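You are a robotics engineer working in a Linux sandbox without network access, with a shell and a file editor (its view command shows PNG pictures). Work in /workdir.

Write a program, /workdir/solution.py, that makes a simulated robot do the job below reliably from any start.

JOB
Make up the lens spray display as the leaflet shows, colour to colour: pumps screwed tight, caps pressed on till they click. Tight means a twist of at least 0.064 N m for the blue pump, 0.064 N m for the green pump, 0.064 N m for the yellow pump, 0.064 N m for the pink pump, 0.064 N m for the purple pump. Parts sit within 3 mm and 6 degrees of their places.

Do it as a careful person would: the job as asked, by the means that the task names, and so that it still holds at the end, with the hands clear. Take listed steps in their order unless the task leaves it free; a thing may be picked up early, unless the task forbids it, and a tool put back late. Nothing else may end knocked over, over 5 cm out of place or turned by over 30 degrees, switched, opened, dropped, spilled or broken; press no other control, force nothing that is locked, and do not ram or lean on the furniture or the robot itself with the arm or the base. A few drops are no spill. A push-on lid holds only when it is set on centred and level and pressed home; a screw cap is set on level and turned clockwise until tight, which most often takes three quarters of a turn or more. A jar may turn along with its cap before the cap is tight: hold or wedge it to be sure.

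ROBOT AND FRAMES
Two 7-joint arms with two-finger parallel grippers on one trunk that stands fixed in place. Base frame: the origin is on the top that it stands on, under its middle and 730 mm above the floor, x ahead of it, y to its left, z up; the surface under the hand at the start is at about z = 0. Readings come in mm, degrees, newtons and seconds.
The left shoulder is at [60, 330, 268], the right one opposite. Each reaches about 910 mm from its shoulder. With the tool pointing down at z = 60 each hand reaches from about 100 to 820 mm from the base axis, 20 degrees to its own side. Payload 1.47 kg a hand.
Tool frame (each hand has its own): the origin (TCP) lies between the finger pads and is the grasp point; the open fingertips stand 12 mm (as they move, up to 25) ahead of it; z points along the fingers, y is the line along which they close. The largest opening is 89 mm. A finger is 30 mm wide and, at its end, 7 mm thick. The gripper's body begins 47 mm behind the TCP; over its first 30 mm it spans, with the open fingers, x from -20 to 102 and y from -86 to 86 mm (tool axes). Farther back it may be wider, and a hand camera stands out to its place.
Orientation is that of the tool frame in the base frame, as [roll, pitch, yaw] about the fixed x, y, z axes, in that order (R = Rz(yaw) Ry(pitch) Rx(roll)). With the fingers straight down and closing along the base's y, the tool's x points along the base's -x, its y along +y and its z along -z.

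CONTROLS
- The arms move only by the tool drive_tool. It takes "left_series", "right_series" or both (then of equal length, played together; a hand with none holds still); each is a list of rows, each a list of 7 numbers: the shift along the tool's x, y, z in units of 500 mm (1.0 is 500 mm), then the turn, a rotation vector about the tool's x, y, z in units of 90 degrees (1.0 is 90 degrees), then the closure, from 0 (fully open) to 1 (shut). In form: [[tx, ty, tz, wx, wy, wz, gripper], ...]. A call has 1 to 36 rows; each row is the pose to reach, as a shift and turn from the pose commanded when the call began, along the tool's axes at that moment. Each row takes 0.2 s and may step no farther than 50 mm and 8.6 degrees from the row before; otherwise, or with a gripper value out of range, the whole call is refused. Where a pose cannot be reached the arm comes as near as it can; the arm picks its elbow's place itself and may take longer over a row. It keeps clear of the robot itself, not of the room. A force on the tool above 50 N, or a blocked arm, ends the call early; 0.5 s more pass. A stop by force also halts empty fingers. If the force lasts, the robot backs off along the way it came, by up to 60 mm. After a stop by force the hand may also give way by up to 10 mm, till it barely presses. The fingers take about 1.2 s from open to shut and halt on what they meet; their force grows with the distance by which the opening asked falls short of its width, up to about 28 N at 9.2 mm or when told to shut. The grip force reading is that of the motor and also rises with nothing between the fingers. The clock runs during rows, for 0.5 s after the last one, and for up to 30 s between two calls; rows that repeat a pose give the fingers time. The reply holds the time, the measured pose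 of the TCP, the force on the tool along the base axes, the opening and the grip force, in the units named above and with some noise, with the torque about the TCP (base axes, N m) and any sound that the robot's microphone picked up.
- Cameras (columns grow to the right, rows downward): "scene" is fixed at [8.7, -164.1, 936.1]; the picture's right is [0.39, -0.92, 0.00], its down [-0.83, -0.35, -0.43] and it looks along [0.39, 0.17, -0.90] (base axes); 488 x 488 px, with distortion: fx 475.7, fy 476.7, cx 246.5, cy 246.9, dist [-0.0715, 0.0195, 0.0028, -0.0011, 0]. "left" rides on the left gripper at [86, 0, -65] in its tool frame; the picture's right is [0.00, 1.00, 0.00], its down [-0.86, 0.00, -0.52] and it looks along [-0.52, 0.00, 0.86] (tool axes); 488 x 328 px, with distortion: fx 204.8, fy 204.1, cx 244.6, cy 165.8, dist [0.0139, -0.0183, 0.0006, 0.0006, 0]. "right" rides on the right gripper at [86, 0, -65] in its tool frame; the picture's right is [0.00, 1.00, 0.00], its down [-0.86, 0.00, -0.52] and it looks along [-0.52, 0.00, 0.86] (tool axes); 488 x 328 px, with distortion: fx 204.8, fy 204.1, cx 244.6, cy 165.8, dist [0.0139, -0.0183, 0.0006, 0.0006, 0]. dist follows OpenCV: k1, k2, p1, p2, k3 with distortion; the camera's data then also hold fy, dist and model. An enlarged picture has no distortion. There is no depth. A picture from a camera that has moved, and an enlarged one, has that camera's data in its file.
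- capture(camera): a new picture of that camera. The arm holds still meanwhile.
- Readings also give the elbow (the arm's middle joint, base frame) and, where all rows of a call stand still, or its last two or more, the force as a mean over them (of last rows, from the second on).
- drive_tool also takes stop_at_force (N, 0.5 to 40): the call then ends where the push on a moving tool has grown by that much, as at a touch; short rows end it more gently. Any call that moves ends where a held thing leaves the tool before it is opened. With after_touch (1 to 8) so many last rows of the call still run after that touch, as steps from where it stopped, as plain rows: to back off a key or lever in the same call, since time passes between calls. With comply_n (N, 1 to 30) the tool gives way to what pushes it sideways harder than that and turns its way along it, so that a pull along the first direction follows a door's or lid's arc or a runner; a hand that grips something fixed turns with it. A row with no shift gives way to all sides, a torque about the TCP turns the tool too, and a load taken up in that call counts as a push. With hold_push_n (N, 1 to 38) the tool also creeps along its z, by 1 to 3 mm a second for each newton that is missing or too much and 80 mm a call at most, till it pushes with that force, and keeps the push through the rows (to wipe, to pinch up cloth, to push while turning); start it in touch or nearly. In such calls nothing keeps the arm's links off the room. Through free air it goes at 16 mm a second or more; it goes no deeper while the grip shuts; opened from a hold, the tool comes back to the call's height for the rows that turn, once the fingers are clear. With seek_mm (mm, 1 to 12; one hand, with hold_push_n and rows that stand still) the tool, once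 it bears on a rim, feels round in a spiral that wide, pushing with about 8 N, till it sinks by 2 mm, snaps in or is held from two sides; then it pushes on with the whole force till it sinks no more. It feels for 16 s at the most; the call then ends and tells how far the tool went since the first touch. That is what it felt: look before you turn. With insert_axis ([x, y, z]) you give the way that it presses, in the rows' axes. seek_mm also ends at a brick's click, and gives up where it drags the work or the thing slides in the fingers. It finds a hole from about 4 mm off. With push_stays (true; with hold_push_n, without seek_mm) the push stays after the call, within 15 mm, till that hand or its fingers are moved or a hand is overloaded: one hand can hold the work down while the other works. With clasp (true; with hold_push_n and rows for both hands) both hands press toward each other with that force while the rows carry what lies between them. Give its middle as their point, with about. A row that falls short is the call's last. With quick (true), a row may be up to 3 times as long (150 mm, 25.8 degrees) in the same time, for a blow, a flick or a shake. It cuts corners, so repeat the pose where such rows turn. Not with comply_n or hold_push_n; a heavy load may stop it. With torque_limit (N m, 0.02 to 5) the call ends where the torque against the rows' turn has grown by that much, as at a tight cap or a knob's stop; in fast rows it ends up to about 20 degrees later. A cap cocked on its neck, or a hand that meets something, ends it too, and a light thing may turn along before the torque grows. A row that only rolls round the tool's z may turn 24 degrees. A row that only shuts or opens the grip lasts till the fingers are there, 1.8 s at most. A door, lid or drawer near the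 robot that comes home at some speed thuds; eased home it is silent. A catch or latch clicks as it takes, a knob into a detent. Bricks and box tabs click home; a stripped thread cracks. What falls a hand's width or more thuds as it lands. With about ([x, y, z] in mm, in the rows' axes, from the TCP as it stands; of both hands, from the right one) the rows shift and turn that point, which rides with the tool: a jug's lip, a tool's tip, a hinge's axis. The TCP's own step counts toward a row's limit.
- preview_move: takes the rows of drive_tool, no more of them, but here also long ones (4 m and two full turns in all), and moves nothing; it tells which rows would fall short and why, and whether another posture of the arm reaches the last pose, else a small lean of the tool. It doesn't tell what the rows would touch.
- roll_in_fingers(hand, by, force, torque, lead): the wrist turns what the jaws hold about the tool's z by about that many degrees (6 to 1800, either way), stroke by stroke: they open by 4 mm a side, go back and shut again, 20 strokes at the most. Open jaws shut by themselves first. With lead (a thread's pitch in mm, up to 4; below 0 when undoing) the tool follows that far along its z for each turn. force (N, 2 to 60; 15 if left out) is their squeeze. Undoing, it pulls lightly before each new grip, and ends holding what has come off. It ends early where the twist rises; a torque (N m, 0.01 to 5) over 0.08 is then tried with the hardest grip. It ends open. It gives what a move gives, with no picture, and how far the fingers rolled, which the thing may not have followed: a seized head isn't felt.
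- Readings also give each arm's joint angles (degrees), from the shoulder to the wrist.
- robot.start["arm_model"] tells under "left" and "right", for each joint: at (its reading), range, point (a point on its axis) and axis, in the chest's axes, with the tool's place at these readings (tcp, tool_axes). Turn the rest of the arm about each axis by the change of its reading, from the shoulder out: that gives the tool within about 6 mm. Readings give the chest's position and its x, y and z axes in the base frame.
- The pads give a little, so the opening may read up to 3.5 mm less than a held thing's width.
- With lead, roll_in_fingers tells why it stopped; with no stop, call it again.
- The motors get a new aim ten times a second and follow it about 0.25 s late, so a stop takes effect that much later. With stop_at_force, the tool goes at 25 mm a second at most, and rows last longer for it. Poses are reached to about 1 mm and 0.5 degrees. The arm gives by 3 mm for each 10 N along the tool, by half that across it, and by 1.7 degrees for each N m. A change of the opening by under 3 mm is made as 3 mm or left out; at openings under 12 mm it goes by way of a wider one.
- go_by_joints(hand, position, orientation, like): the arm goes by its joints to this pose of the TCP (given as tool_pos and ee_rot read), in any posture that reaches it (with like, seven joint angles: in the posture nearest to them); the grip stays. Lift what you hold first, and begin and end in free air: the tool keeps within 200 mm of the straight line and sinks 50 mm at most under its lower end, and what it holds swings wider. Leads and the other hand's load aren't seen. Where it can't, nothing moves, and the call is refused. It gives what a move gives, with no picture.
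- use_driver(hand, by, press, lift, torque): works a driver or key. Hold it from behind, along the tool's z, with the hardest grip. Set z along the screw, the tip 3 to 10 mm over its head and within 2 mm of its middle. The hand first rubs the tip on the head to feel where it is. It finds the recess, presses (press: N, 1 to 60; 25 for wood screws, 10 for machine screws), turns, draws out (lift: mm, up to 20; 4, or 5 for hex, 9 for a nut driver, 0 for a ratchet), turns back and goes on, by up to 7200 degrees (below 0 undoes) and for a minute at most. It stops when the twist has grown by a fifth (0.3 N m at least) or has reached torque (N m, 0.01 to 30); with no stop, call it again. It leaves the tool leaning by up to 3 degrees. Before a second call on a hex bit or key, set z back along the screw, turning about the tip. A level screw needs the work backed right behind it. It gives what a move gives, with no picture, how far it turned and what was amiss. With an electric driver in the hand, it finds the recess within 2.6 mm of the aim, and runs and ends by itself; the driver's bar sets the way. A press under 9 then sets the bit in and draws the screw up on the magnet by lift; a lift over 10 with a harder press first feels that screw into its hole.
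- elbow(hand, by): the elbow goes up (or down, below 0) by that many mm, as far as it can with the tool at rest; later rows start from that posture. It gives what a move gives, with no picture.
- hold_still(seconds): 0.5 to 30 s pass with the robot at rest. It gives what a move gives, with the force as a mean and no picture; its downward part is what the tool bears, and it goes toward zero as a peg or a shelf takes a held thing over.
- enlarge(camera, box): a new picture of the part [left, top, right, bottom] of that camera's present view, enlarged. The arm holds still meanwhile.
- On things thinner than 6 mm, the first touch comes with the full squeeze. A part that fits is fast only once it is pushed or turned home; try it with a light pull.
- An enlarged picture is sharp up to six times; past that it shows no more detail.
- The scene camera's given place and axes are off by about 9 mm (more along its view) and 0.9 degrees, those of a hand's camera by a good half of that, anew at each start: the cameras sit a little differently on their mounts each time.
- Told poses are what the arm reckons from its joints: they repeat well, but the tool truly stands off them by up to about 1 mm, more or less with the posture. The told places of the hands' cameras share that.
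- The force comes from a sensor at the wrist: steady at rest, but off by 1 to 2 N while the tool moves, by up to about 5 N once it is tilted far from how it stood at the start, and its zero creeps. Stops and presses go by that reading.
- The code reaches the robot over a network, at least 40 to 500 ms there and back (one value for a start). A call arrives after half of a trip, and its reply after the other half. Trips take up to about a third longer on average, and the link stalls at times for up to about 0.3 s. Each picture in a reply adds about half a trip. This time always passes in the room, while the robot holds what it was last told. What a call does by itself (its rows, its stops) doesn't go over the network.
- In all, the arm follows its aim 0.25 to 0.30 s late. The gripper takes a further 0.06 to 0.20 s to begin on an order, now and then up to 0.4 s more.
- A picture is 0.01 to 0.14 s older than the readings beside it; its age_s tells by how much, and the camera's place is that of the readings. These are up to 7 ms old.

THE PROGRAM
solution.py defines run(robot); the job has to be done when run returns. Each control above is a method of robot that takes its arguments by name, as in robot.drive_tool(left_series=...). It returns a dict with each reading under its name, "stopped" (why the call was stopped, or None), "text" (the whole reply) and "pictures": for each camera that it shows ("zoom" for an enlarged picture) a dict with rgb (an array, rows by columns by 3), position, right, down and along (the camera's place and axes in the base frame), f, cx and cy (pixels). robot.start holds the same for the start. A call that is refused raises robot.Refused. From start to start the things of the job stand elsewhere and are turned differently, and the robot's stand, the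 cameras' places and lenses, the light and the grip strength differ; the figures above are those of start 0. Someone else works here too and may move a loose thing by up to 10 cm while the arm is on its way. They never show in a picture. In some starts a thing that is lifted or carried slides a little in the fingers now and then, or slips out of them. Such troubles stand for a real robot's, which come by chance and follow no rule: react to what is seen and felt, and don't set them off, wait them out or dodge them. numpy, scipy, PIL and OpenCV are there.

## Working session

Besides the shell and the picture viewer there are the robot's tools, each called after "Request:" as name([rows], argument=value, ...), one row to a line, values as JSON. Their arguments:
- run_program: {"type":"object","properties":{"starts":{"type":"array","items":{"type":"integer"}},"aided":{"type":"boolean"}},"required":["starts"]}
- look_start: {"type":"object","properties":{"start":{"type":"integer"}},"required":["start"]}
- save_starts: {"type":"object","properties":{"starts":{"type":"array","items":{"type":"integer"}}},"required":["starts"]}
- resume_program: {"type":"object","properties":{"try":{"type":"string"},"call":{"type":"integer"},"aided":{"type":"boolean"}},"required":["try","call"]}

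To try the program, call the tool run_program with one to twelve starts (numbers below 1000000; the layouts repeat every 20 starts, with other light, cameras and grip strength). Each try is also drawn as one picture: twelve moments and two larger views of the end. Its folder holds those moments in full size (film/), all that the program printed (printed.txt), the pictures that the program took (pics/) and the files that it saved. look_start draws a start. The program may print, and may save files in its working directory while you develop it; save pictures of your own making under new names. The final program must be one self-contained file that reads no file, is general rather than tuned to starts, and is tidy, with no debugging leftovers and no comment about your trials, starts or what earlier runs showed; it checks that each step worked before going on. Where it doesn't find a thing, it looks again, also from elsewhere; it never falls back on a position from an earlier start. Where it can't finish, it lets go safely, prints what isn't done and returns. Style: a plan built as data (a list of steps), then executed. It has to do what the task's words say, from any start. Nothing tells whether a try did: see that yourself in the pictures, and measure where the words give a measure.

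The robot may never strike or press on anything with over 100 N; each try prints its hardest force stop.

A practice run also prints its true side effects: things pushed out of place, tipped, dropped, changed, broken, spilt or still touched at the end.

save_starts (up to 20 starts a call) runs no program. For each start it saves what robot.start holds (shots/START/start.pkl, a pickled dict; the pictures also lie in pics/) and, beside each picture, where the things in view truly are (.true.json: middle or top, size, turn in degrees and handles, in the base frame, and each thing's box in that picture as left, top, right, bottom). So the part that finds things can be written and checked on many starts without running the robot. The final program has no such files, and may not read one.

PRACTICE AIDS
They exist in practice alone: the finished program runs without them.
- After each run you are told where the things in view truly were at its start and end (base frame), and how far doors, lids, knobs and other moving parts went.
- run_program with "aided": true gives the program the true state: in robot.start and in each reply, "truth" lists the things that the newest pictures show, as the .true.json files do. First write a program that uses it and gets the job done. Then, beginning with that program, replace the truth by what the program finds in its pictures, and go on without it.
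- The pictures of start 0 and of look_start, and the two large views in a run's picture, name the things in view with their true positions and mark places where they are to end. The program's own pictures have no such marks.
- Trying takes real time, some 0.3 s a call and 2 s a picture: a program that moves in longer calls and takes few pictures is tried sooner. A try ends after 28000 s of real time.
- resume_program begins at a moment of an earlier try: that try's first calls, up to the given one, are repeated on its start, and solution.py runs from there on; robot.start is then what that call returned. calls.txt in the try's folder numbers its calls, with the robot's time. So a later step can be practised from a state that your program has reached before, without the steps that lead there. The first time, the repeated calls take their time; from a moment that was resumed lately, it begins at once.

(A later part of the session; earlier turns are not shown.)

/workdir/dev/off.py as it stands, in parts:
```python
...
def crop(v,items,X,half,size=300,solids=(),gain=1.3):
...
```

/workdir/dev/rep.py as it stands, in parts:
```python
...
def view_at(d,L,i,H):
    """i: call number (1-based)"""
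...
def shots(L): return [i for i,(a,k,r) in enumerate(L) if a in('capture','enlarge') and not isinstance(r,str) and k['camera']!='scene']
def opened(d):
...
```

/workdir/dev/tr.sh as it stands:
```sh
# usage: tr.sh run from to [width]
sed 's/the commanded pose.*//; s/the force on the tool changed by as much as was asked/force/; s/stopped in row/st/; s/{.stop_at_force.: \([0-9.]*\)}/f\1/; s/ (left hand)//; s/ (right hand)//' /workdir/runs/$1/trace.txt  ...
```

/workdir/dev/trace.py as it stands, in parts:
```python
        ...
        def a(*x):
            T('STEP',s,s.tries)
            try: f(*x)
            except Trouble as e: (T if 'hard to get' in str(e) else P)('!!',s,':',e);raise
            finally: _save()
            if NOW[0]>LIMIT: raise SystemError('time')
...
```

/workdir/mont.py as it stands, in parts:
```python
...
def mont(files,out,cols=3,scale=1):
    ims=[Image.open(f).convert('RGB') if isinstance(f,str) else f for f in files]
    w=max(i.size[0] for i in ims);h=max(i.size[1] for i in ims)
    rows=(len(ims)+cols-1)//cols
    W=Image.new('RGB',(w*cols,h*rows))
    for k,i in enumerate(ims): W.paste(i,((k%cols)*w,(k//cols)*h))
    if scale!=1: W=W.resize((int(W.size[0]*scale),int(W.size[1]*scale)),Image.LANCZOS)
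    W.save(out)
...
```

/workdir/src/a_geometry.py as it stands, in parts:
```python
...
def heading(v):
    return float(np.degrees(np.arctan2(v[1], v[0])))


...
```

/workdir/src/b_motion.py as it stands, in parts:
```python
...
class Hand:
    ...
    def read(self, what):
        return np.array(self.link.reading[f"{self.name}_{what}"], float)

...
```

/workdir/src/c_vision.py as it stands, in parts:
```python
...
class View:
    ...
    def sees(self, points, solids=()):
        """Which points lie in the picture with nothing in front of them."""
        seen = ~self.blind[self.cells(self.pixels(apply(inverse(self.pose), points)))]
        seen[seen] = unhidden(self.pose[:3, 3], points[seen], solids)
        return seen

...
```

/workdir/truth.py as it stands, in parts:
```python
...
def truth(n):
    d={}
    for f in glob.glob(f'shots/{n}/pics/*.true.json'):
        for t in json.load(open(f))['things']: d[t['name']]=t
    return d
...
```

```bash
cd /workdir; for s in 40 41 43 44 45 46 47 48 49 50; do echo == $s; awk '$1<420' runs/027_start$s/trace.txt | grep -E 'TAKE .* pump|in hand .* (pump|cap)|SCREW|not go into' | cut -c1-130 | head -24; done
```

```text
== 40
 129  271.3 TAKE blue pump left lean 50 40 at [476.8 123.9  11.4]
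 142  293.9   in hand blue pump same err [-0.3  0.3  0.7] tilt 0/1
 145  303.6 SCREW blue pump left 320.00
 168  352.1 TAKE green pump right lean 10 10 at [ 547.9 -129.8   56. ]
 181  374.3   in hand green pump same err [-0.7 -0.5 -0.8] tilt 0/3
 184  384.6 SCREW green pump right 320.00
 207  431.2 TAKE yellow pump left lean 10 80 at [ 210.2 -246.2   11.4]
 225  467.5   in hand yellow pump same err [ 0.4  2.3 -0.3] tilt 90/90
 241  490.2 TAKE pink pump right lean 50 40 at [ 434.9 -114.8   11.4]
 254  515.1   in hand pink pump same err [0.3 0.1 0.4] tilt 0/0
 257  525.1 SCREW pink pump right 320.00
 280  572.0 TAKE purple pump left lean 15 90 at [ 273.6 -234.2   11.4]
 294  600.4   in hand purple pump same err [ 0.5  0.  -1.8] tilt 0/0
 297  610.2 SCREW purple pump right 320.00
 323  663.2 SCREW blue pump left 320.00
 364  750.1 SCREW green pump right 320.00
 408  866.6 TAKE yellow pump left lean 7 90 at [ 212.  -246.6   11.4]
== 41
  46  105.4   in hand yellow cap [ 8.6  0.1 -8.6 -0.  -7.   0. ] err [ 0.2 -7.3  6.9] tilt 7/0
 210  484.6 TAKE blue pump left lean 40 50 at [427.3 276.8  11.4]
 223  521.9   in hand blue pump [-4.2  0.4  5.9  0.  -4.1 -0. ] err [-6.3 -6.4  1.7] tilt 4/1
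 228  529.4   in hand blue pump same err [-5.9 -6.   0.9] tilt 0/4
 233  535.2   in hand blue pump same err [-6.5 -5.6  1. ] tilt 0/4
 238  542.4   in hand blue pump same err [-6.6 -5.4  0.7] tilt 0/4
 240  548.1 !! fit pump (blue pump) : the blue pump does not go into its place
 245  553.9   in hand blue pump same err [ 1.4  0.1 -8.4] tilt 90/94
 251  565.0 TAKE green pump right lean 0 90 at [ 467.3 -271.4   11.4]
 261  589.0 TAKE pink pump right lean 0 90 at [281.4 -55.8  11.4]
 275  614.3   in hand pink pump same err [ 0.2 -0.1 -0.5] tilt 0/0
 278  624.7 SCREW pink pump right 320.00
 302  678.9 TAKE blue pump left lean 40 50 at [427.1 277.5  11.4]
 316  706.8   in hand blue pump [-9.  -0.   8.5  0.  -2.5 -0. ] err [-9.6 -8.5  2.4] tilt 2/0
 321  714.8   in hand blue pump same err [-9.5 -8.6  2.3] tilt 0/3
 326  721.8   in hand blue pump same err [-9.4 -9.   1.7] tilt 0/2
 331  729.0   in hand blue pump same err [-9.  -8.9  1.2] tilt 0/2
 333  734.7 !! fit pump (blue pump) : the blue pump does not go into its place
 338  740.6   in hand blue pump same err [  1.8   0.5 -13.9] tilt 90/95
 344  752.2 TAKE green pump right lean 42 50 at [ 467.4 -271.4   11.4]
 362  785.7 TAKE yellow pump right lean 0 90 at [459.1 -87.5  11.4]
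 375  810.4   in hand yellow pump same err [ 0.2  0.1 -0.6] tilt 0/0
 378  821.0 SCREW yellow pump right 320.00
 402  875.0 SCREW pink pump right 320.00
== 43
 169  310.8 TAKE blue pump right lean 50 40 at [133.7   4.9  11.4]
 182  337.9   in hand blue pump same err [ 0.3 -0.6 -0.6] tilt 0/0
 185  347.8 SCREW blue pump left 320.00
 209  395.9 TAKE green pump left lean 40 50 at [187.   -0.2  11.4]
 221  416.5   in hand green pump [-3.2  0.2  4.1 -0.  -4.6  0. ] err [4.3 4.8 1.1] tilt 5/1
 226  422.7   in hand green pump same err [4.5 4.9 0.6] tilt 0/4
 231  427.7   in hand green pump same err [4.9 5.  0.8] tilt 0/4
 236  433.7   in hand green pump same err [5.  4.5 0.6] tilt 0/4
 238  438.6 !! fit pump (green pump) : the green pump does not go into its place
 242  444.4   in hand green pump same err [-1.8  0.1 -7. ] tilt 90/94
 248  454.9 TAKE yellow pump left lean 8 90 at [469.4 222.4  11.4]
 253  462.8 SCREW blue pump left 320.00
 274  497.4 TAKE green pump left lean 40 50 at [189.4   0.5  11.4]
 286  527.3   in hand green pump same err [-0.  -0.8 -0.5] tilt 0/1
 289  537.1 SCREW green pump left 320.00
 312  584.8 TAKE yellow pump left lean 15 90 at [468.3 223.7  15.1]
 317  593.3 TAKE purple pump right lean 0 0 at [ 411.7 -136.6   11.4]
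 329  615.5   in hand purple pump same err [-0.7  0.1 -0.4] tilt 90/90
 335  625.6 TAKE purple pump right lean 7 90 at [159.6 -24.7  11.4]
 349  652.7   in hand purple pump same err [-0.4  0.5 -0.8] tilt 0/1
 352  662.6 SCREW purple pump right 320.00
 375  713.4 TAKE blue pump left lean 15 90 at [236.6  69.2  15.1]
 381  727.5 SCREW green pump left 320.00
== 44
 127  244.5 TAKE blue pump left lean 40 50 at [335.  221.8  11.4]
 139  266.1   in hand blue pump same err [-0.3 -0.8  0.9] tilt 0/1
 142  276.6 SCREW blue pump left 320.00
 165  323.2 TAKE yellow pump left lean 10 80 at [465.8 212.6  11.4]
 178  347.4   in hand yellow pump same err [-0.2  0.3 -0.7] tilt 0/0
 181  357.7 SCREW yellow pump left 320.00
 204  404.5 TAKE pink pump left lean 40 50 at [385.1 225.9  11.4]
 212  417.2 SCREW blue pump left 320.00
 265  590.2 TAKE green pump left lean 40 50 at [ 422.4 -104.5   11.4]
 280  614.0   in hand green pump same err [-0.  -0.4  1.2] tilt 0/0
 283  624.7 SCREW green pump left 320.00
 306  671.9 SCREW yellow pump left 320.00
 319  688.6 TAKE pink pump left lean 18 10 at [385.3 224.8  11.4]
 336  719.8 TAKE purple pump left lean 0 90 at [499.2  51.3  11.4]
 351  742.3   in hand purple pump same err [ 0.3 -0.5 -0.7] tilt 0/1
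 354  752.6 SCREW purple pump right 320.00
 404  867.5 TAKE blue pump left lean 15 90 at [380.7 139.8  15.1]
 409  872.9 SCREW green pump left 320.00
== 45
 124  240.2 TAKE yellow pump left lean 50 40 at [485.2 276.6  11.4]
 136  263.4   in hand yellow pump same err [ 0.1 -0.   0.1] tilt 0/0
 139  273.9 SCREW yellow pump left 320.00
 162  324.2 TAKE pink pump left lean 40 50 at [377.5 209.   11.4]
 176  347.7   in hand pink pump [-2.8 -0.1  4.5 -0.4 -4.2  0.5] err [5.2 5.1 1.2] tilt 4/0
 181  354.8   in hand pink pump same err [5.5 4.3 1. ] tilt 0/4
 186  360.4   in hand pink pump same err [5.4 4.5 0.6] tilt 0/4
 191  367.3   in hand pink pump same err [5.5 4.9 1.5] tilt 0/4
 193  372.9 !! fit pump (pink pump) : the pink pump does not go into its place
 198  381.7   in hand pink pump same err [-0.4 -0.3 -7.7] tilt 90/95
 204  392.6 TAKE purple pump left lean 0 90 at [263.3 163.   11.4]
 225  428.5 TAKE blue pump left lean 15 90 at [466.2   7.   15.1]
 230  437.8 TAKE green pump left lean 8 90 at [265.7 -15.3  11.4]
 244  458.1 SCREW yellow pump left 320.00
 287  580.5 TAKE pink pump left lean 15 90 at [322.5 237.4  15.1]
 292  606.5 TAKE purple pump left lean 15 90 at [258.8  98.3  15.1]
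 306  634.3   in hand purple pump same err [ 0.5  0.2 -1. ] tilt 0/1
 309  644.8 SCREW purple pump right 320.00
 333  699.1 TAKE blue pump left lean 15 90 at [471.   -0.1  15.1]
 346  726.5   in hand blue pump same err [ 0.9 -0.2 -0.4] tilt 0/1
 349  737.4 SCREW blue pump left 320.00
 372  788.9 TAKE green pump right lean 15 90 at [264.  -16.3  11.4]
 387  811.6   in hand green pump same err [ 0.5 -0.6 -0.1] tilt 0/1
 390  821.8 SCREW green pump left 320.00
== 46
 125  234.1 TAKE blue pump left lean 40 50 at [492.5 208.3  11.4]
 139  259.9   in hand blue pump [-4.1 -0.2  4.3 -0.3 -4.8  0.3] err [5.8 7.4 2.6] tilt 5/0
 144  266.9   in hand blue pump same err [5.6 7.2 1.9] tilt 0/5
 149  273.1   in hand blue pump same err [6.4 7.2 1.4] tilt 0/5
 154  279.6   in hand blue pump same err [5.9 7.1 1.8] tilt 0/5
 156  285.0 !! fit pump (blue pump) : the blue pump does not go into its place
 161  291.2   in hand blue pump same err [ 1.   1.4 -9.8] tilt 90/96
 168  304.4 TAKE yellow pump left lean 8 90 at [171.7  62.1  11.4]
 182  328.3   in hand yellow pump same err [-0.   0.8 -0.3] tilt 0/0
 185  338.6 SCREW yellow pump left 320.00
 208  385.9 TAKE pink pump left lean 15 90 at [421.8 215.6  15.1]
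 213  393.6 TAKE blue pump left lean 50 40 at [ 183.4 -149.7   11.4]
 225  416.3   in hand blue pump same err [ 0.9  0.3 -0.1] tilt 0/1
 228  426.8 SCREW blue pump left 320.00
 263  498.1 TAKE green pump left lean 52 40 at [499.4 120.7  11.4]
 275  518.1   in hand green pump same err [ 0.3 -0.1 -0.3] tilt 0/0
 280  525.7   in hand green pump same err [ 0.9  0.1 -0.2] tilt 0/1
 285  531.5   in hand green pump same err [-0.   0.2 -0.5] tilt 0/1
 290  539.7   in hand green pump same err [ 0.5  0.3 -0.3] tilt 0/0
 292  546.5 !! fit pump (green pump) : the green pump does not go into its place
 296  552.6   in hand green pump same err [ 1.1  0.1 -0.4] tilt 90/90
 302  563.2 SCREW yellow pump left 320.00
 343  672.9 TAKE pink pump left lean 40 50 at [422.3 216.   11.4]
 355  709.5   in hand pink pump [-4.7 -0.2  5.6 -0.4 -5.1  0.4] err [5.7 7.7 2.3] tilt 5/1
== 47
 127  284.4 TAKE blue pump right lean 0 90 at [ 345.2 -284.4   11.4]
 142  319.1   in hand blue pump same err [ 0.2 -0.  -1.5] tilt 0/0
 145  329.8 SCREW blue pump left 320.00
 169  381.2 TAKE green pump left lean 50 40 at [452.4  42.3  11.4]
 183  407.1   in hand green pump same err [ 0.4 -1.1 -0.6] tilt 0/1
 186  417.8 SCREW green pump left 320.00
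 209  469.0 TAKE yellow pump right lean 0 90 at [234.2 -61.1  11.4]
 223  490.9   in hand yellow pump same err [-0.4  0.1 -2. ] tilt 0/0
 226  501.7 SCREW yellow pump right 320.00
 249  554.8 TAKE pink pump right lean 50 40 at [ 568.  -174.    11.4]
 264  579.0   in hand pink pump same err [-0.8  0.4  0. ] tilt 0/1
 267  590.0 SCREW pink pump right 320.00
 290  639.0 TAKE purple pump left lean 50 40 at [394.3 195.3  11.4]
 296  653.6 SCREW blue pump left 320.00
 315  678.0 SCREW green pump left 320.00
 332  707.8 SCREW yellow pump left 320.00
 345  733.6 SCREW pink pump right 320.00
 387  838.5 TAKE purple pump left lean 42 50 at [445.7 152.6  11.4]
 404  883.1   in hand purple pump same err [-0.2 -0.9  0.1] tilt 90/90
== 48
 122  237.0 TAKE blue pump right lean 10 10 at [477.   26.2  56. ]
 135  266.3   in hand blue pump same err [ 1.  -0.3 -0.1] tilt 0/3
 138  276.6 SCREW blue pump right 270.00
 161  325.4 TAKE green pump right lean 10 80 at [225.3 -39.7  11.4]
 173  349.8   in hand green pump same err [-0.7 -0.6 -1.2] tilt 0/3
 176  359.9 SCREW green pump right 320.00
 199  406.2 TAKE pink pump left lean 0 90 at [317.5 279.7  11.4]
 212  434.9   in hand pink pump same err [-0.1 -0.4 -1.1] tilt 0/0
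 215  445.0 SCREW pink pump left 320.00
 238  495.6 TAKE purple pump left lean 50 40 at [490.6 236.6  11.4]
 251  521.5   in hand purple pump [-4.7  0.4 -0.2  0.3  1.5 -0.3] err [-5.  -3.1  0.2] tilt 1/4
 256  527.3   in hand purple pump same err [-4.6 -3.6  0.4] tilt 0/2
 259  537.3 SCREW purple pump left 320.00
 284  585.2 SCREW blue pump right 270.00
 326  671.8 SCREW green pump right 320.00
 370  788.1 TAKE yellow pump right lean 10 10 at [445.8 -86.   11.4]
 375  810.7 SCREW pink pump left 320.00
== 49
 129  282.1 TAKE blue pump left lean 8 90 at [ 498.1 -149.8   11.4]
 141  305.2   in hand blue pump same err [-0.3  0.3 -0.6] tilt 0/0
 144  316.3 SCREW blue pump left 320.00
 167  369.5 TAKE yellow pump right lean 15 90 at [ 416.7 -145.8   11.4]
 185  404.2   in hand yellow pump same err [ 0.2 -0.5 -0.8] tilt 0/0
 188  414.9 SCREW yellow pump left 320.00
 212  465.9 TAKE pink pump left lean 0 90 at [447.9 235.7  11.4]
 217  475.8 TAKE purple pump right lean 50 40 at [133.8 -30.9  11.4]
 230  504.7   in hand purple pump same err [-0.5 -0.1  0.8] tilt 0/0
 233  515.3 SCREW purple pump right 320.00
 256  566.0 SCREW blue pump left 320.00
 313  745.6 TAKE green pump left lean 41 50 at [495.7 129.3  11.4]
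 325  768.3   in hand green pump same err [-0.   0.8 -0.3] tilt 1/1
 328  779.3 SCREW green pump left 320.00
 351  828.8 SCREW yellow pump left 320.00
 364  846.7 SCREW purple pump right 320.00
 402  936.2 TAKE blue pump left lean 0 90 at [429.3 216.9  11.4]
 411  970.1 SCREW green pump left 320.00
== 50
 314  983.5 TAKE green pump left lean 50 40 at [ 379.7 -257.3   11.4]
 327 1022.2   in hand green pump [-11.6  -0.3   6.9  -0.    9.7   0. ] err [-7.4 -6.4 -1.4] tilt 10/0
 330 1032.9 SCREW green pump left 320.00
 336 1043.6 TAKE yellow pump left lean 15 90 at [447.9  26.8  11.4]
 350 1062.2   in hand yellow pump same err [-0.1  0.  -0.5] tilt 0/0
 353 1072.0 SCREW yellow pump right 320.00
 377 1124.0 TAKE pink pump left lean 50 40 at [450.7 126.1  11.4]
 391 1154.5   in hand pink pump same err [ 0.1 -0.2 -0. ] tilt 0/0
 394 1165.5 SCREW pink pump right 320.00
 418 1219.2 TAKE purple pump right lean 8 90 at [ 523.7 -304.1   11.4]
```

```bash
cd /workdir; python3 dev/slips.py runs/027_start{40,41,43,44,45,46,47,48,49,50} > /tmp/sl.txt; python3 - <<'E'
import re
for l in open('/tmp/sl.txt'):
    if l.startswith('runs'): print(l.strip());continue
    if 'JUMP' in l:
        if int(l.split()[0])<260: print(l.rstrip())
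        continue
    v=[float(x) for x in re.findall(r'-?\d+\.\d*',l)]
    if int(l.split()[0])<450 and max(map(abs,v))>2.5: print(l.rstrip()[:170])
E
bash dev/tr.sh 027_start50 34 46 200; bash dev/tr.sh 027_start46 274 293 150 | grep -v sight
```

```text
runs/027_start40
    90 JUMP counter block [361.0, -54.0, 14.0] [357.0, -49.0, 14.0]
    90 JUMP blue bottle [346.0, 46.0, 47.0] [341.0, 50.0, 47.0]
    90 JUMP green bottle [348.0, -4.0, 47.0] [343.0, 0.0, 47.0]
    127 JUMP counter block [357.0, -49.0, 14.0] [355.0, -56.0, 14.0]
    127 JUMP green bottle [343.0, 0.0, 47.0] [343.0, -7.0, 47.0]
    127 JUMP yellow bottle [345.0, -50.0, 47.0] [343.0, -56.0, 47.0]
    127 JUMP pink bottle [347.0, -99.0, 47.0] [344.0, -106.0, 47.0]
    171 JUMP blue bottle [341.0, 44.0, 47.0] [330.0, 338.0, 265.0]
165 blue pump l [-0.2,5.2] [-0.1,5.2] [-0.1,5.2] [-0.1,5.2]
    211 JUMP blue bottle [330.0, 338.0, 265.0] [236.0, 241.0, 14.0]
    211 JUMP green bottle [343.0, -6.0, 47.0] [329.0, -337.0, 263.0]
204 green pump r [0.4,5.2] [0.7,5.3] [0.7,5.3] [0.6,5.3] [0.7,5.3] [0.7,5.3] [0.6,5.3]
    244 JUMP green bottle [330.0, -336.0, 263.0] [352.0, -467.0, 14.0]
277 pink pump r [-0.1,6.,] [-0.8,5.9] [-0.8,5.9]
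320 purple pump r [-0.4,5.5] [-0.4,5.5] [-0.1,5.5] [-0.1,5.5] [-0.1,5.5] [-0.1,5.5]
runs/027_start41
    89 JUMP counter block [380.0, 20.0, 14.0] [374.0, 24.0, 14.0]
    89 JUMP blue bottle [368.0, 120.0, 47.0] [362.0, 123.0, 47.0]
299 pink pump r [-0.8,6.,] [-0.8,6.,] [-0.7,6.,] [-0.7,6.,] [-0.7,6.,] [-0.7,6.,] [-0.9,6.,] [-0.7,6.,]
runs/027_start43
    211 JUMP blue bottle [319.0, 120.0, 47.0] [255.0, 88.0, 26.0]
372 purple pump r [-0.9,5.7] [0.,5.9] [0.,5.9] [-0.9,5.7] [-0.9,5.7] [-0.9,5.7]
runs/027_start44
    167 JUMP blue bottle [318.0, 120.0, 47.0] [378.0, 126.0, 40.0]
375 purple pump r [-0.3,4.8] [-0.3,4.8] [-0.3,4.8] [-0.3,4.8] [-0.3,4.8] [-0.3,4.7] [-0.3,4.8] [-0.5,4.7] [-0.5,4.7] [-0.3,4.8] [-0.3,4.8] [-0.3,4.8] [-0.3,4.7] [-0.3,4.7
runs/027_start45
57 green bottle l [0.6,3.2] [-0.3,2.3]
    165 JUMP yellow bottle [366.0, 24.0, 47.0] [380.0, 31.0, 62.0]
    189 JUMP yellow bottle [383.0, 30.0, 61.0] [423.0, 21.0, 41.0]
    189 JUMP blue pump [468.0, 12.0, 12.0] [472.0, 6.0, 17.0]
    189 JUMP yellow pump [394.0, 34.0, 79.0] [440.0, 25.0, 29.0]
330 purple pump r [-1.4,5.3] [-1.3,5.3] [-1.4,5.3] [-1.4,5.3]
369 blue pump l [0.2,6.2] [0.1,6.1] [0.3,6.2]
runs/027_start46
    210 JUMP yellow bottle [274.0, 31.0, 47.0] [268.0, 45.0, 60.0]
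    253 JUMP blue bottle [261.0, 130.0, 47.0] [111.0, 148.0, 14.0]
    253 JUMP yellow pump [264.0, 53.0, 79.0] [272.0, 55.0, 75.0]
runs/027_start47
    108 JUMP counter block [344.0, -13.0, 14.0] [338.0, -11.0, 14.0]
    108 JUMP yellow bottle [332.0, -11.0, 47.0] [326.0, -9.0, 47.0]
    172 JUMP blue bottle [347.0, 89.0, 47.0] [258.0, 163.0, 14.0]
    212 JUMP green bottle [337.0, 41.0, 47.0] [330.0, 337.0, 263.0]
206 green pump l [-1.2,5.4] [-1.2,5.4] [-1.1,5.4] [-1.1,5.4] [-1.1,5.3] [-1.3,5.2] [-1.3,5.2] [-1.4,5.2]
287 pink pump r [0.5,6.,] [0.5,5.9] [0.5,5.9] [0.5,5.9] [0.5,5.9] [0.8,6.1] [0.5,5.9] [0.5,5.9] [0.7,6.,]
runs/027_start48
    86 JUMP counter block [336.0, -18.0, 14.0] [329.0, -12.0, 14.0]
    86 JUMP blue bottle [330.0, -119.0, 47.0] [323.0, -113.0, 47.0]
    86 JUMP green bottle [338.0, -69.0, 47.0] [331.0, -63.0, 47.0]
    163 JUMP blue bottle [322.0, -112.0, 47.0] [370.0, -127.0, 33.0]
    202 JUMP green bottle [331.0, -63.0, 47.0] [330.0, -337.0, 264.0]
    240 JUMP pink bottle [350.0, 35.0, 47.0] [250.0, 6.0, 14.0]
243 purple pump l [0.2,-3.9] [0.1,-3.2] [0.2,-3.2]
196 green pump r [-0.,,4.8] [-0.,,4.8] [-0.,,4.8] [-0.,,4.8] [-0.,,4.8] [-0.,,4.8] [-0.,,4.8] [-0.,,4.8] [-0.,,4.8] [-0.,,4.8]
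281 purple pump l [-0.3,5.7] [-0.3,5.7]
runs/027_start49
    171 JUMP blue bottle [313.0, 160.0, 47.0] [330.0, 337.0, 266.0]
164 blue pump l [0.8,5.3] [0.9,5.3] [0.9,5.3] [0.9,5.3]
    191 JUMP blue bottle [330.0, 337.0, 266.0] [430.0, 242.0, 14.0]
    191 JUMP pink pump [448.0, 242.0, 12.0] [509.0, 250.0, 11.0]
    259 JUMP purple bottle [329.0, -38.0, 47.0] [330.0, -338.0, 265.0]
253 purple pump r [-0.3,5.1] [-0.3,5.1] [-0.3,5.1] [-0.3,5.1] [-0.2,5.1] [-0.3,5.1]
runs/027_start50
374 yellow pump r [-0.4,5.4] [-0.6,5.4] [-0.6,5.4]
  35   47.2   refind blue bottle 0.55 24 [0. 0. 0. 0. 0. 0.]  err [-0.2 -0.4 -0.5] tilt 0/0
  35   47.2   refind green bottle 0.54 24 [0. 0. 0. 0. 0. 0.]  err [-0.4 -0.3 -0.5] tilt 0/0
  35   47.2   refind yellow bottle 0.54 24 [0. 0. 0. 0. 0. 0.]  err [-0.  -0.  -0.5] tilt 0/0
  35   47.2   refind pink bottle 0.63 24 [0. 0. 0. 0. 0. 0.]  err [ 0.4 -0.6 -0.5] tilt 0/0
  35   47.2   refind purple bottle 0.55 24 [0. 0. 0. 0. 0. 0.]  err [-0.3 -1.1 -0.5] tilt 0/0
  35   47.2   refind blue pump 0.69 24 [0. 0. 0. 0. 0. 0.]  err [ 0.1  0.5 -0.6] tilt 90/90
  35   47.2   refind green pump 0.64 24 [0. 0. 0. 0. 0. 0.]  err [ 1.8  0.8 -0.6] tilt 90/90
  35   47.2   refind yellow pump 0.69 24 [0. 0. 0. 0. 0. 0.]  err [ 0.3  0.3 -0.6] tilt 90/90
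  35   47.2   refind pink pump 0.66 24 [0. 0. 0. 0. 0. 0.]  err [ 0.3  0.2 -0.6] tilt 90/90
  35   47.2   refind purple pump 0.57 24 [0. 0. 0. 0. 0. 0.]  err [ 1.2 -0.2 -0.6] tilt 90/90
  35   47.2   refind blue cap 0.72 24 [0. 0. 0. 0. 0. 0.]  err [ 0.6 -0.8 -0. ] tilt 0/0
  35   47.2   refind green cap 0.73 24 [0. 0. 0. 0. 0. 0.]  err [-0.2  0.1 -0. ] tilt 0/0
  35   47.2   refind yellow cap 0.71 24 [0. 0. 0. 0. 0. 0.]  err [0.2 0.2 0. ] tilt 0/0
  35   47.2   refind pink cap 0.77 24 [0. 0. 0. 0. 0. 0.]  err [-0.4 -0.4 -0. ] tilt 0/0
  35   47.2   refind purple cap 0.68 24 [0. 0. 0. 0. 0. 0.]  
  35   47.2 STEP clear round block 1
  35   47.2 STEP seat bottle (blue bottle) 1
  35   47.2 TAKE blue bottle left lean 0 0 at [320.8 155.6   0. ]
  39   85.0   refind blue bottle 0.87 2 [ 0.7  0.1 -0.   0.  -0.   0. ]  err [ 0.5 -0.4 -0.5] tilt 0/0
  40   90.5     l drive f5 [321.1 156.4  66.3] w 52.10 F [0.2 0.  0.2] M [0.0, 0.04, 0.0] []
  41   92.0   gripped 28.10 [ 0.4  0.  -0.5  0.   0.   0. ]
  43   96.5     l go_by {} [332.6 126.3 172.9] w 0.00 F [ 0.1 -0.1  0. ] M [0.01, 0.02, -0.01] ['heard: thud', 'stopped: the held thing left the tool; 
  43   96.5 !! seat bottle (blue bottle) : stopped: the held thing left the tool; 
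  43   96.5 recover
  43   96.5 search ['blue bottle']
 275  518.1   in hand green pump same err [ 0.3 -0.1 -0.3] tilt 0/0
 275  518.1   refind block 0.48 2 [-0.   0.2  0.  -0.  -0.  -0.1]  err [ 2.5  0.4 -0.5] tilt 0/0
 276  523.1     l drive f3 [244.8  85.8 129.3] w 22.80 F [0.  0.7 0.6] M [0.0, 0.0, 0.0] ["st 15: force; 
 278  525.7     l drive f4 [246.4  83.8 159.8] w 22.80 F [-0.4  0.  -0.1] M [0.01, -0.03, 0.0] []
 280  525.7   in hand green pump same err [ 0.9  0.1 -0.2] tilt 0/1
 280  525.7   refind block 0.47 2 [ 0.2  0.1  0.  -0.  -0.   0. ]  err [ 2.7  0.3 -0.5] tilt 0/0
 281  529.3     l drive f3 [249.1  84.8 150.4] w 22.80 F [-0.2 -0.4  0.8] M [0.04, -0.03, 0.04] ["st 8: force; 
 283  531.5     l drive f4 [246.6  84.1 159.6] w 22.80 F [ 0.1 -0.6 -0.1] M [0.08, 0.01, 0.05] []
 285  531.5   in hand green pump same err [-0.   0.2 -0.5] tilt 0/1
 285  531.5   refind block 0.49 2 [-0.  -0.5  0.  -0.  -0.  -0.1]  err [ 2.1  0.2 -0.5] tilt 0/0
 286  537.0     l drive f3 [240.3  86.4 128.6] w 22.80 F [0.2 0.3 1. ] M [0.04, 0.07, 0.03] ["st 17: force; 
 288  539.7     l drive f4 [245.8  84.2 160.5] w 22.80 F [ 0.4 -0.4  0.1] M [0.08, 0.06, 0.05] []
 290  539.7   in hand green pump same err [ 0.5  0.3 -0.3] tilt 0/0
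 290  539.7   refind block 0.48 2 [-0.1  0.3  0.  -0.  -0.   0. ]  err [ 2.4  0.4 -0.5] tilt 0/0
 291  545.0     l drive f3 [245.2  85.6 129.2] w 22.80 F [-0.5  0.5  1.4] M [0.04, -0.05, 0.06] ["st 16: force; 
 292  546.5 !! fit pump (green pump) : the green pump does not go into its place
 292  546.5 recover
 293  548.0 unload green pump
```

```bash
cd /workdir; cat > /tmp/d1.py <<'E'
exec(open('/workdir/dev/rep.py').read())
d='027_start50';L,H,blk=opened(d)
S=[i for i in shots(L) if 43<i<78]
V=[view_at(d,L,i,H) for i in S]
print(blk[:3,3],heading(blk[:,0]))
for v in V:
    if 'blue bottle' in v.truth: print(v.i,v.truth['blue bottle'])
X=np.array([356,179,20.])
ims=[crop(v,[],X,70,360) for v in V if v.sees(X[None]).all()]
mont(ims[:8],'/tmp/a.png',4)
E
python3 /tmp/d1.py; bash dev/tr.sh 027_start40 82 91 220 | grep -v sight;  bash dev/tr.sh 027_start48 78 87 220 | grep -v sight; for s in 40 41 43 44 45 46 47 48 49; do awk '$1<130' runs/027_start$s/trace.txt | grep seek_mm | grep -o 'first touch: [^]]*]' | tr '\n' ' '; echo; done
```

```text
[360.71 -65.3   -0.33] -89.2018821416773
45 {'name': 'blue bottle', 'centre': [356.0, 179.0, 14.0], 'size': [28.0, 28.0, 77.0], 'yaw': -9.0, 'tilt': 90, 'foot_top_z': [0.0, 28.0]}
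46 {'name': 'blue bottle', 'centre': [356.0, 179.0, 14.0], 'size': [28.0, 28.0, 77.0], 'yaw': -9.0, 'tilt': 90, 'foot_top_z': [0.0, 28.0]}
47 {'name': 'blue bottle', 'centre': [356.0, 179.0, 14.0], 'size': [28.0, 28.0, 77.0], 'yaw': -9.0, 'tilt': 90, 'foot_top_z': [0.0, 28.0]}
49 {'name': 'blue bottle', 'centre': [356.0, 179.0, 14.0], 'size': [28.0, 28.0, 77.0], 'yaw': -9.0, 'tilt': 90, 'foot_top_z': [0.0, 28.0]}
50 {'name': 'blue bottle', 'centre': [356.0, 179.0, 14.0], 'size': [28.0, 28.0, 77.0], 'yaw': -9.0, 'tilt': 90, 'foot_top_z': [0.0, 28.0]}
51 {'name': 'blue bottle', 'centre': [356.0, 179.0, 14.0], 'size': [28.0, 28.0, 77.0], 'yaw': -9.0, 'tilt': 90, 'foot_top_z': [0.0, 28.0]}
53 {'name': 'blue bottle', 'centre': [356.0, 179.0, 14.0], 'size': [28.0, 28.0, 77.0], 'yaw': -9.0, 'tilt': 90, 'foot_top_z': [0.0, 28.0]}
54 {'name': 'blue bottle', 'centre': [356.0, 179.0, 14.0], 'size': [28.0, 28.0, 77.0], 'yaw': -9.0, 'tilt': 90, 'foot_top_z': [0.0, 28.0]}
55 {'name': 'blue bottle', 'centre': [356.0, 179.0, 14.0], 'size': [28.0, 28.0, 77.0], 'yaw': -9.0, 'tilt': 90, 'foot_top_z': [0.0, 28.0]}
57 {'name': 'blue bottle', 'centre': [356.0, 179.0, 14.0], 'size': [28.0, 28.0, 77.0], 'yaw': -9.0, 'tilt': 90, 'foot_top_z': [0.0, 28.0]}
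58 {'name': 'blue bottle', 'centre': [356.0, 179.0, 14.0], 'size': [28.0, 28.0, 77.0], 'yaw': -9.0, 'tilt': 90, 'foot_top_z': [0.0, 28.0]}
59 {'name': 'blue bottle', 'centre': [356.0, 179.0, 14.0], 'size': [28.0, 28.0, 77.0], 'yaw': -9.0, 'tilt': 90, 'foot_top_z': [0.0, 28.0]}
61 {'name': 'blue bottle', 'centre': [356.0, 179.0, 14.0], 'size': [28.0, 28.0, 77.0], 'yaw': -9.0, 'tilt': 90, 'foot_top_z': [0.0, 28.0]}
62 {'name': 'blue bottle', 'centre': [356.0, 179.0, 14.0], 'size': [28.0, 28.0, 77.0], 'yaw': -9.0, 'tilt': 90, 'foot_top_z': [0.0, 28.0]}
63 {'name': 'blue bottle', 'centre': [356.0, 179.0, 14.0], 'size': [28.0, 28.0, 77.0], 'yaw': -9.0, 'tilt': 90, 'foot_top_z': [0.0, 28.0]}
65 {'name': 'blue bottle', 'centre': [356.0, 179.0, 14.0], 'size': [28.0, 28.0, 77.0], 'yaw': -9.0, 'tilt': 90, 'foot_top_z': [0.0, 28.0]}
66 {'name': 'blue bottle', 'centre': [356.0, 179.0, 14.0], 'size': [28.0, 28.0, 77.0], 'yaw': -9.0, 'tilt': 90, 'foot_top_z': [0.0, 28.0]}
67 {'name': 'blue bottle', 'centre': [356.0, 179.0, 14.0], 'size': [28.0, 28.0, 77.0], 'yaw': -9.0, 'tilt': 90, 'foot_top_z': [0.0, 28.0]}
69 {'name': 'blue bottle', 'centre': [356.0, 179.0, 14.0], 'size': [28.0, 28.0, 77.0], 'yaw': -9.0, 'tilt': 90, 'foot_top_z': [0.0, 28.0]}
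70 {'name': 'blue bottle', 'centre': [356.0, 179.0, 14.0], 'size': [28.0, 28.0, 77.0], 'yaw': -9.0, 'tilt': 90, 'foot_top_z': [0.0, 28.0]}
71 {'name': 'blue bottle', 'centre': [356.0, 179.0, 14.0], 'size': [28.0, 28.0, 77.0], 'yaw': -9.0, 'tilt': 90, 'foot_top_z': [0.0, 28.0]}
73 {'name': 'blue bottle', 'centre': [356.0, 179.0, 14.0], 'size': [28.0, 28.0, 77.0], 'yaw': -9.0, 'tilt': 90, 'foot_top_z': [0.0, 28.0]}
74 {'name': 'blue bottle', 'centre': [356.0, 179.0, 14.0], 'size': [28.0, 28.0, 77.0], 'yaw': -9.0, 'tilt': 90, 'foot_top_z': [0.0, 28.0]}
75 {'name': 'blue bottle', 'centre': [356.0, 179.0, 14.0], 'size': [28.0, 28.0, 77.0], 'yaw': -9.0, 'tilt': 90, 'foot_top_z': [0.0, 28.0]}
  82  164.2   refind block 0.69 1 [ 1.3 -0.5  0.  -0.  -0.  -0.2]  err [-0.6 -0.4 -0.4] tilt 0/0
  83  168.9     l drive f4 [348.7 -56.8 105.6] w 27.90 F [-0.3 -0.7 -0.1] M [0.09, -0.07, 0.01] []
  85  168.9   in hand yellow bottle same err [-0.3 -0.7 -0.2] tilt 0/1
  85  168.9   refind block 0.74 2 [ 0.2  0.5  0.  -0.  -0.   0.2]  err [-0.2 -0.6 -0.4] tilt 0/0
  86  171.9     l drive f3 [348.8 -57.2  94.4] w 27.90 F [-0.2 -0.5  0.3] M [0.11, -0.08, 0.0] ["st 7: force; 
  87  191.0     l drive {'hold_push_n': 5, 'seek_mm': 3} [345.1 -52.6  76.2] w 27.90 F [-4.2 -0.4  6.3] M [0.05, -0.04, -0.07] ['the left tool went since the first touch: [-3.9, 4.7, 0.0]']
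  88  192.1     l drive f3 [345.3 -52.4  76.4] w 27.90 F [-2.8 -1.1  0.7] M [0.02, -0.01, -0.04] ["st 2: force; 
  78  151.5   refind block 0.85 1 [ 0.2  0.4 -0.  -0.   0.  -0.2]  err [-0.5 -0.1 -0.4] tilt 0/0
  79  156.3     l drive f4 [347.1 -20.9 102.8] w 28.10 F [ 0.1 -0.2 -0.3] M [0.03, 0.01, 0.01] []
  81  156.3   in hand yellow bottle same err [ 0.3 -0.9 -0.3] tilt 0/0
  81  156.3   refind block 0.83 2 [ 0.1 -0.4 -0.  -0.  -0.   0.1]  err [-0.  -0.2 -0.4] tilt 0/0
  82  159.0     l drive f3 [347.5 -20.9  91.9] w 28.10 F [ 0.2  0.  -0.2] M [0.0, 0.04, -0.01] ["st 6: force; 
  83  175.7     l drive {'hold_push_n': 5, 'seek_mm': 3} [340.7 -17.4  73.7] w 28.10 F [-0.4 -1.8  6.5] M [-0.14, -0.04, 0.0] ['the left tool went since the first touch: [-7.0, 4.4, 0.0]']
  84  176.7     l drive f3 [340.5 -16.4  73.8] w 28.10 F [ 0.6 -2.5 -0.8] M [-0.04, -0.04, 0.03] ["st 2: force; 
first touch: [-0.7, 0.8, -18.5] first touch: [0.0, 0.9, -19.3] first touch: [-3.9, 4.7, 0.0] first touch: [-5.3, -5.4, 0.0] 
first touch: [-1.0, 0.5, -18.5] first touch: [-5.4, 3.2, 0.1] first touch: [-3.5, 2.1, 0.0] 
first touch: [-0.7, 0.4, -19.0] first touch: [0.3, 0.1, -18.2] first touch: [0.0, 1.7, -18.8] first touch: [-0.4, 0.2, -18.5] 
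first touch: [0.1, 0.4, -18.6] first touch: [-0.3, 0.6, -18.7] 
first touch: [-1.2, 0.6, -18.6] first touch: [-3.6, 5.1, 0.0] 
first touch: [-0.7, 2.3, -19.7] first touch: [-0.1, 0.5, -18.8] 
first touch: [-0.3, 0.3, 0.2] first touch: [-0.2, 0.3, -18.2] first touch: [-8.3, 3.1, -0.1] 
first touch: [-7.0, 4.4, 0.0] 
first touch: [0.1, 0.0, -18.4] first touch: [-1.1, 0.6, -18.7] first touch: [0.0, 0.5, -19.4] first touch: [-3.6, -0.7, 0.0] 
```

View /tmp/a.png

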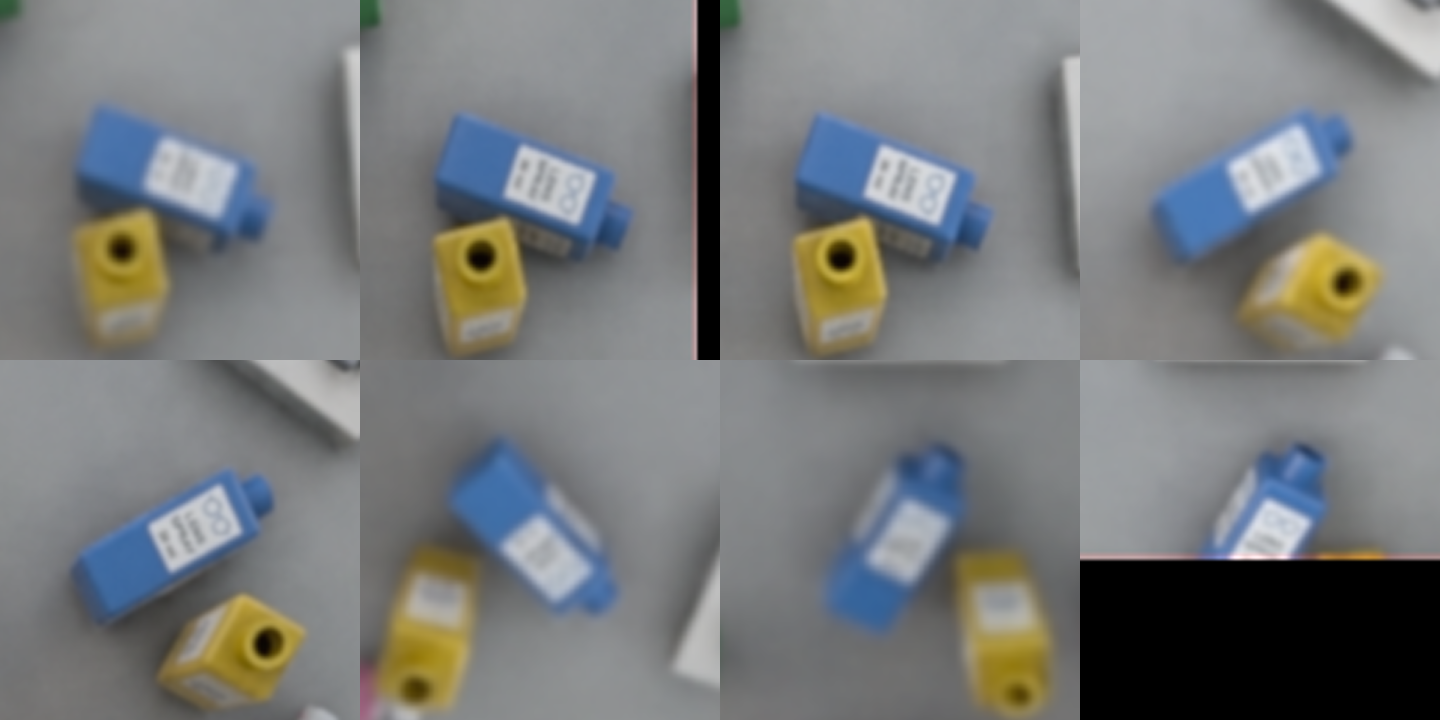

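```bash
cd /workdir; t(){ echo "-- $1"; bash dev/tr.sh 027_start$1 $2 $3 190 | grep -v -E 'sight|go_by'; }; t 43 248 252; t 44 204 210; t 45 204 212;  t 45 225 234; t 46 208 212; t 49 212 216; grep -h -E 'refind .* pump .* 24 ' runs/027_start*/trace.txt | awk '$1<40' | grep -o 'tilt.*' | sort | uniq -c; tail -qn1 runs/026_start*/printed.txt; grep -h '^calls' runs/027_start*/printed.txt
```

```text
-- 43
 248  454.9   watch green pump 0.92 2 [-0.  -2.2 -2.8 -0.   0.   0. ]  err [-1.1 -0.8  0.4] tilt 90/90
 248  454.9 STEP fit pump (yellow pump) 1
 248  454.9 TAKE yellow pump left lean 8 90 at [469.4 222.4  11.4]
 252  460.9   refind yellow pump 0.60 2 [-3.7 -1.  -1.3  0.4 14.6  0. ]  err [-0.1  1.7  4.9] tilt 105/90
 252  460.9 !! fit pump (yellow pump) : the yellow pump is not where it was
 252  460.9 recover
-- 44
 204  404.5 STEP fit pump (pink pump) 1
 204  404.5 TAKE pink pump left lean 40 50 at [385.1 225.9  11.4]
 209  408.8   refind pink pump 0.77 2 [ 0.   0.4  1.1  0.1 -0.  -0. ]  err [ 0.5 -0.1  0.4] tilt 90/90
 210  414.1     l drive f5 [383.3 212.   43.1] w 47.10 F [ 0.2  0.  -0.1] M [0.0, 0.0, 0.02] ["st 5: force; 
 210  414.1 !! fit pump (pink pump) : the hand met something on its way down to the pink pump
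 210  414.1 recover
-- 45
 204  392.6 STEP fit pump (purple pump) 1
 204  392.6 TAKE purple pump left lean 0 90 at [263.3 163.   11.4]
 209  397.9   refind purple pump 0.78 2 [ 0.  -0.5 -0.4 -0.4 -0.   0. ]  err [ 0.3  0.2 -0.6] tilt 90/90
 209  397.9   watch green pump 0.49 2 [  3.   -0.3   3.1  -5.1 -14.6  -0.6]  err [ 1.8 -0.2 -0.6] tilt 90/90
 209  397.9   watch pink pump 0.72 2 [-3.7 -2.3 -1.9 -6.8 14.6 -0.9]  err [-1.4  3.   5.9] tilt 105/90
 210  403.9     l drive f5 [254.3 170.5  27.4] w 46.40 F [ 0.5 -0.6 -0.1] M [0.08, 0.09, 0.0] []
 212  407.3 !! fit pump (purple pump) : the fingers did not shut on the purple pump as they should
 212  407.3 recover
-- 45
 225  428.5   refind holder 0.87 1 [-0.4  0.4  0.  -0.  -0.  -0. ]  
 225  428.5   watch blue pump 0.18 1 [-0.  0.  0.  0.  0.  0.]  err [-8.3  7.6 -0.1] tilt 105/105
 225  428.5 TAKE blue pump left lean 15 90 at [466.2   7.   15.1]
 229  434.1   refind blue pump 0.65 2 [-2.1  2.1  8.1 30.7 -0.   8. ]  err [ 0.4  0.8 -0.1] tilt 105/105
 229  434.1   watch green pump 0.38 2 [ 0.  0.  0. -0.  0.  0.]  err [ 1.8 -0.2 -0.6] tilt 90/90
 229  434.1 !! fit pump (blue pump) : the blue pump is not where it was
 229  434.1 recover
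 230  437.8 STEP fit pump (green pump) 2
 230  437.8 TAKE green pump left lean 8 90 at [265.7 -15.3  11.4]
 234  441.1   refind green pump 0.62 2 [-3.7 -0.7 -4.3 -0.3 14.6 -0. ]  err [-2.   1.6  4.9] tilt 105/90
 234  441.1   watch purple pump 0.23 2 [ 0.  0.  0.  0.  0. -0.] LOST err [ 9.3 66.2 -5.6] tilt 90/105
 234  441.1   watch blue cap 0.35 2 [ 0.  0. -0.  0. -0.  0.]  err [ 0.4  0.8 -0. ] tilt 0/0
 234  441.1   watch yellow cap 0.36 2 [ 0.  0.  0.  0.  0. -0.]  err [ 0.8  1.4 -0. ] tilt 0/0
 234  441.1 !! fit pump (green pump) : the green pump is not where it was
 234  441.1 recover
-- 46
 208  385.9 STEP fit pump (pink pump) 1
 208  385.9 TAKE pink pump left lean 15 90 at [421.8 215.6  15.1]
 212  391.1   refind pink pump 0.72 2 [  3.4   0.1   1.5   0.2 -14.6   0. ]  err [-1.4  0.1 -0.6] tilt 90/90
 212  391.1 !! fit pump (pink pump) : the pink pump is not where it was
 212  391.1 recover
-- 49
 212  465.9 STEP fit pump (pink pump) 1
 212  465.9 TAKE pink pump left lean 0 90 at [447.9 235.7  11.4]
 216  473.1   refind pink pump 0.68 2 [-0.  61.5 -6.8 -6.1 -0.   0. ]  err [-0.7  0.7  0.4] tilt 90/90
 216  473.1 !! fit pump (pink pump) : the pink pump is not where it was
 216  473.1 recover
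      1 tilt 0/3
      1 tilt 0/4
     48 tilt 90/90
calls 367 t 880.4 cpu 97 seeks 8
calls 511 t 843.8 cpu 98 seeks 5
calls 337 t 684.5 cpu 76 seeks 8
calls 495 t 1202.7 cpu 79 seeks 11
calls 2114 t 10048.9 cpu 7070 seeks 4
calls 1915 t 7821.5 cpu 4823 seeks 3
calls 190 t 340.6 cpu 11 seeks 0
calls 681 t 1368.7 cpu 352 seeks 4
calls 1999 t 7196.9 cpu 4451 seeks 2
calls 2050 t 8985.5 cpu 6027 seeks 2
calls 2059 t 5207.1 cpu 2142 seeks 2
calls 2250 t 6138.5 cpu 2493 seeks 3
calls 2211 t 6563.3 cpu 3477 seeks 1
calls 580 t 1418.9 cpu 381 seeks 4
calls 903 t 3474.6 cpu 2285 seeks 3
calls 191 t 245.6 cpu 10 seeks 0
```

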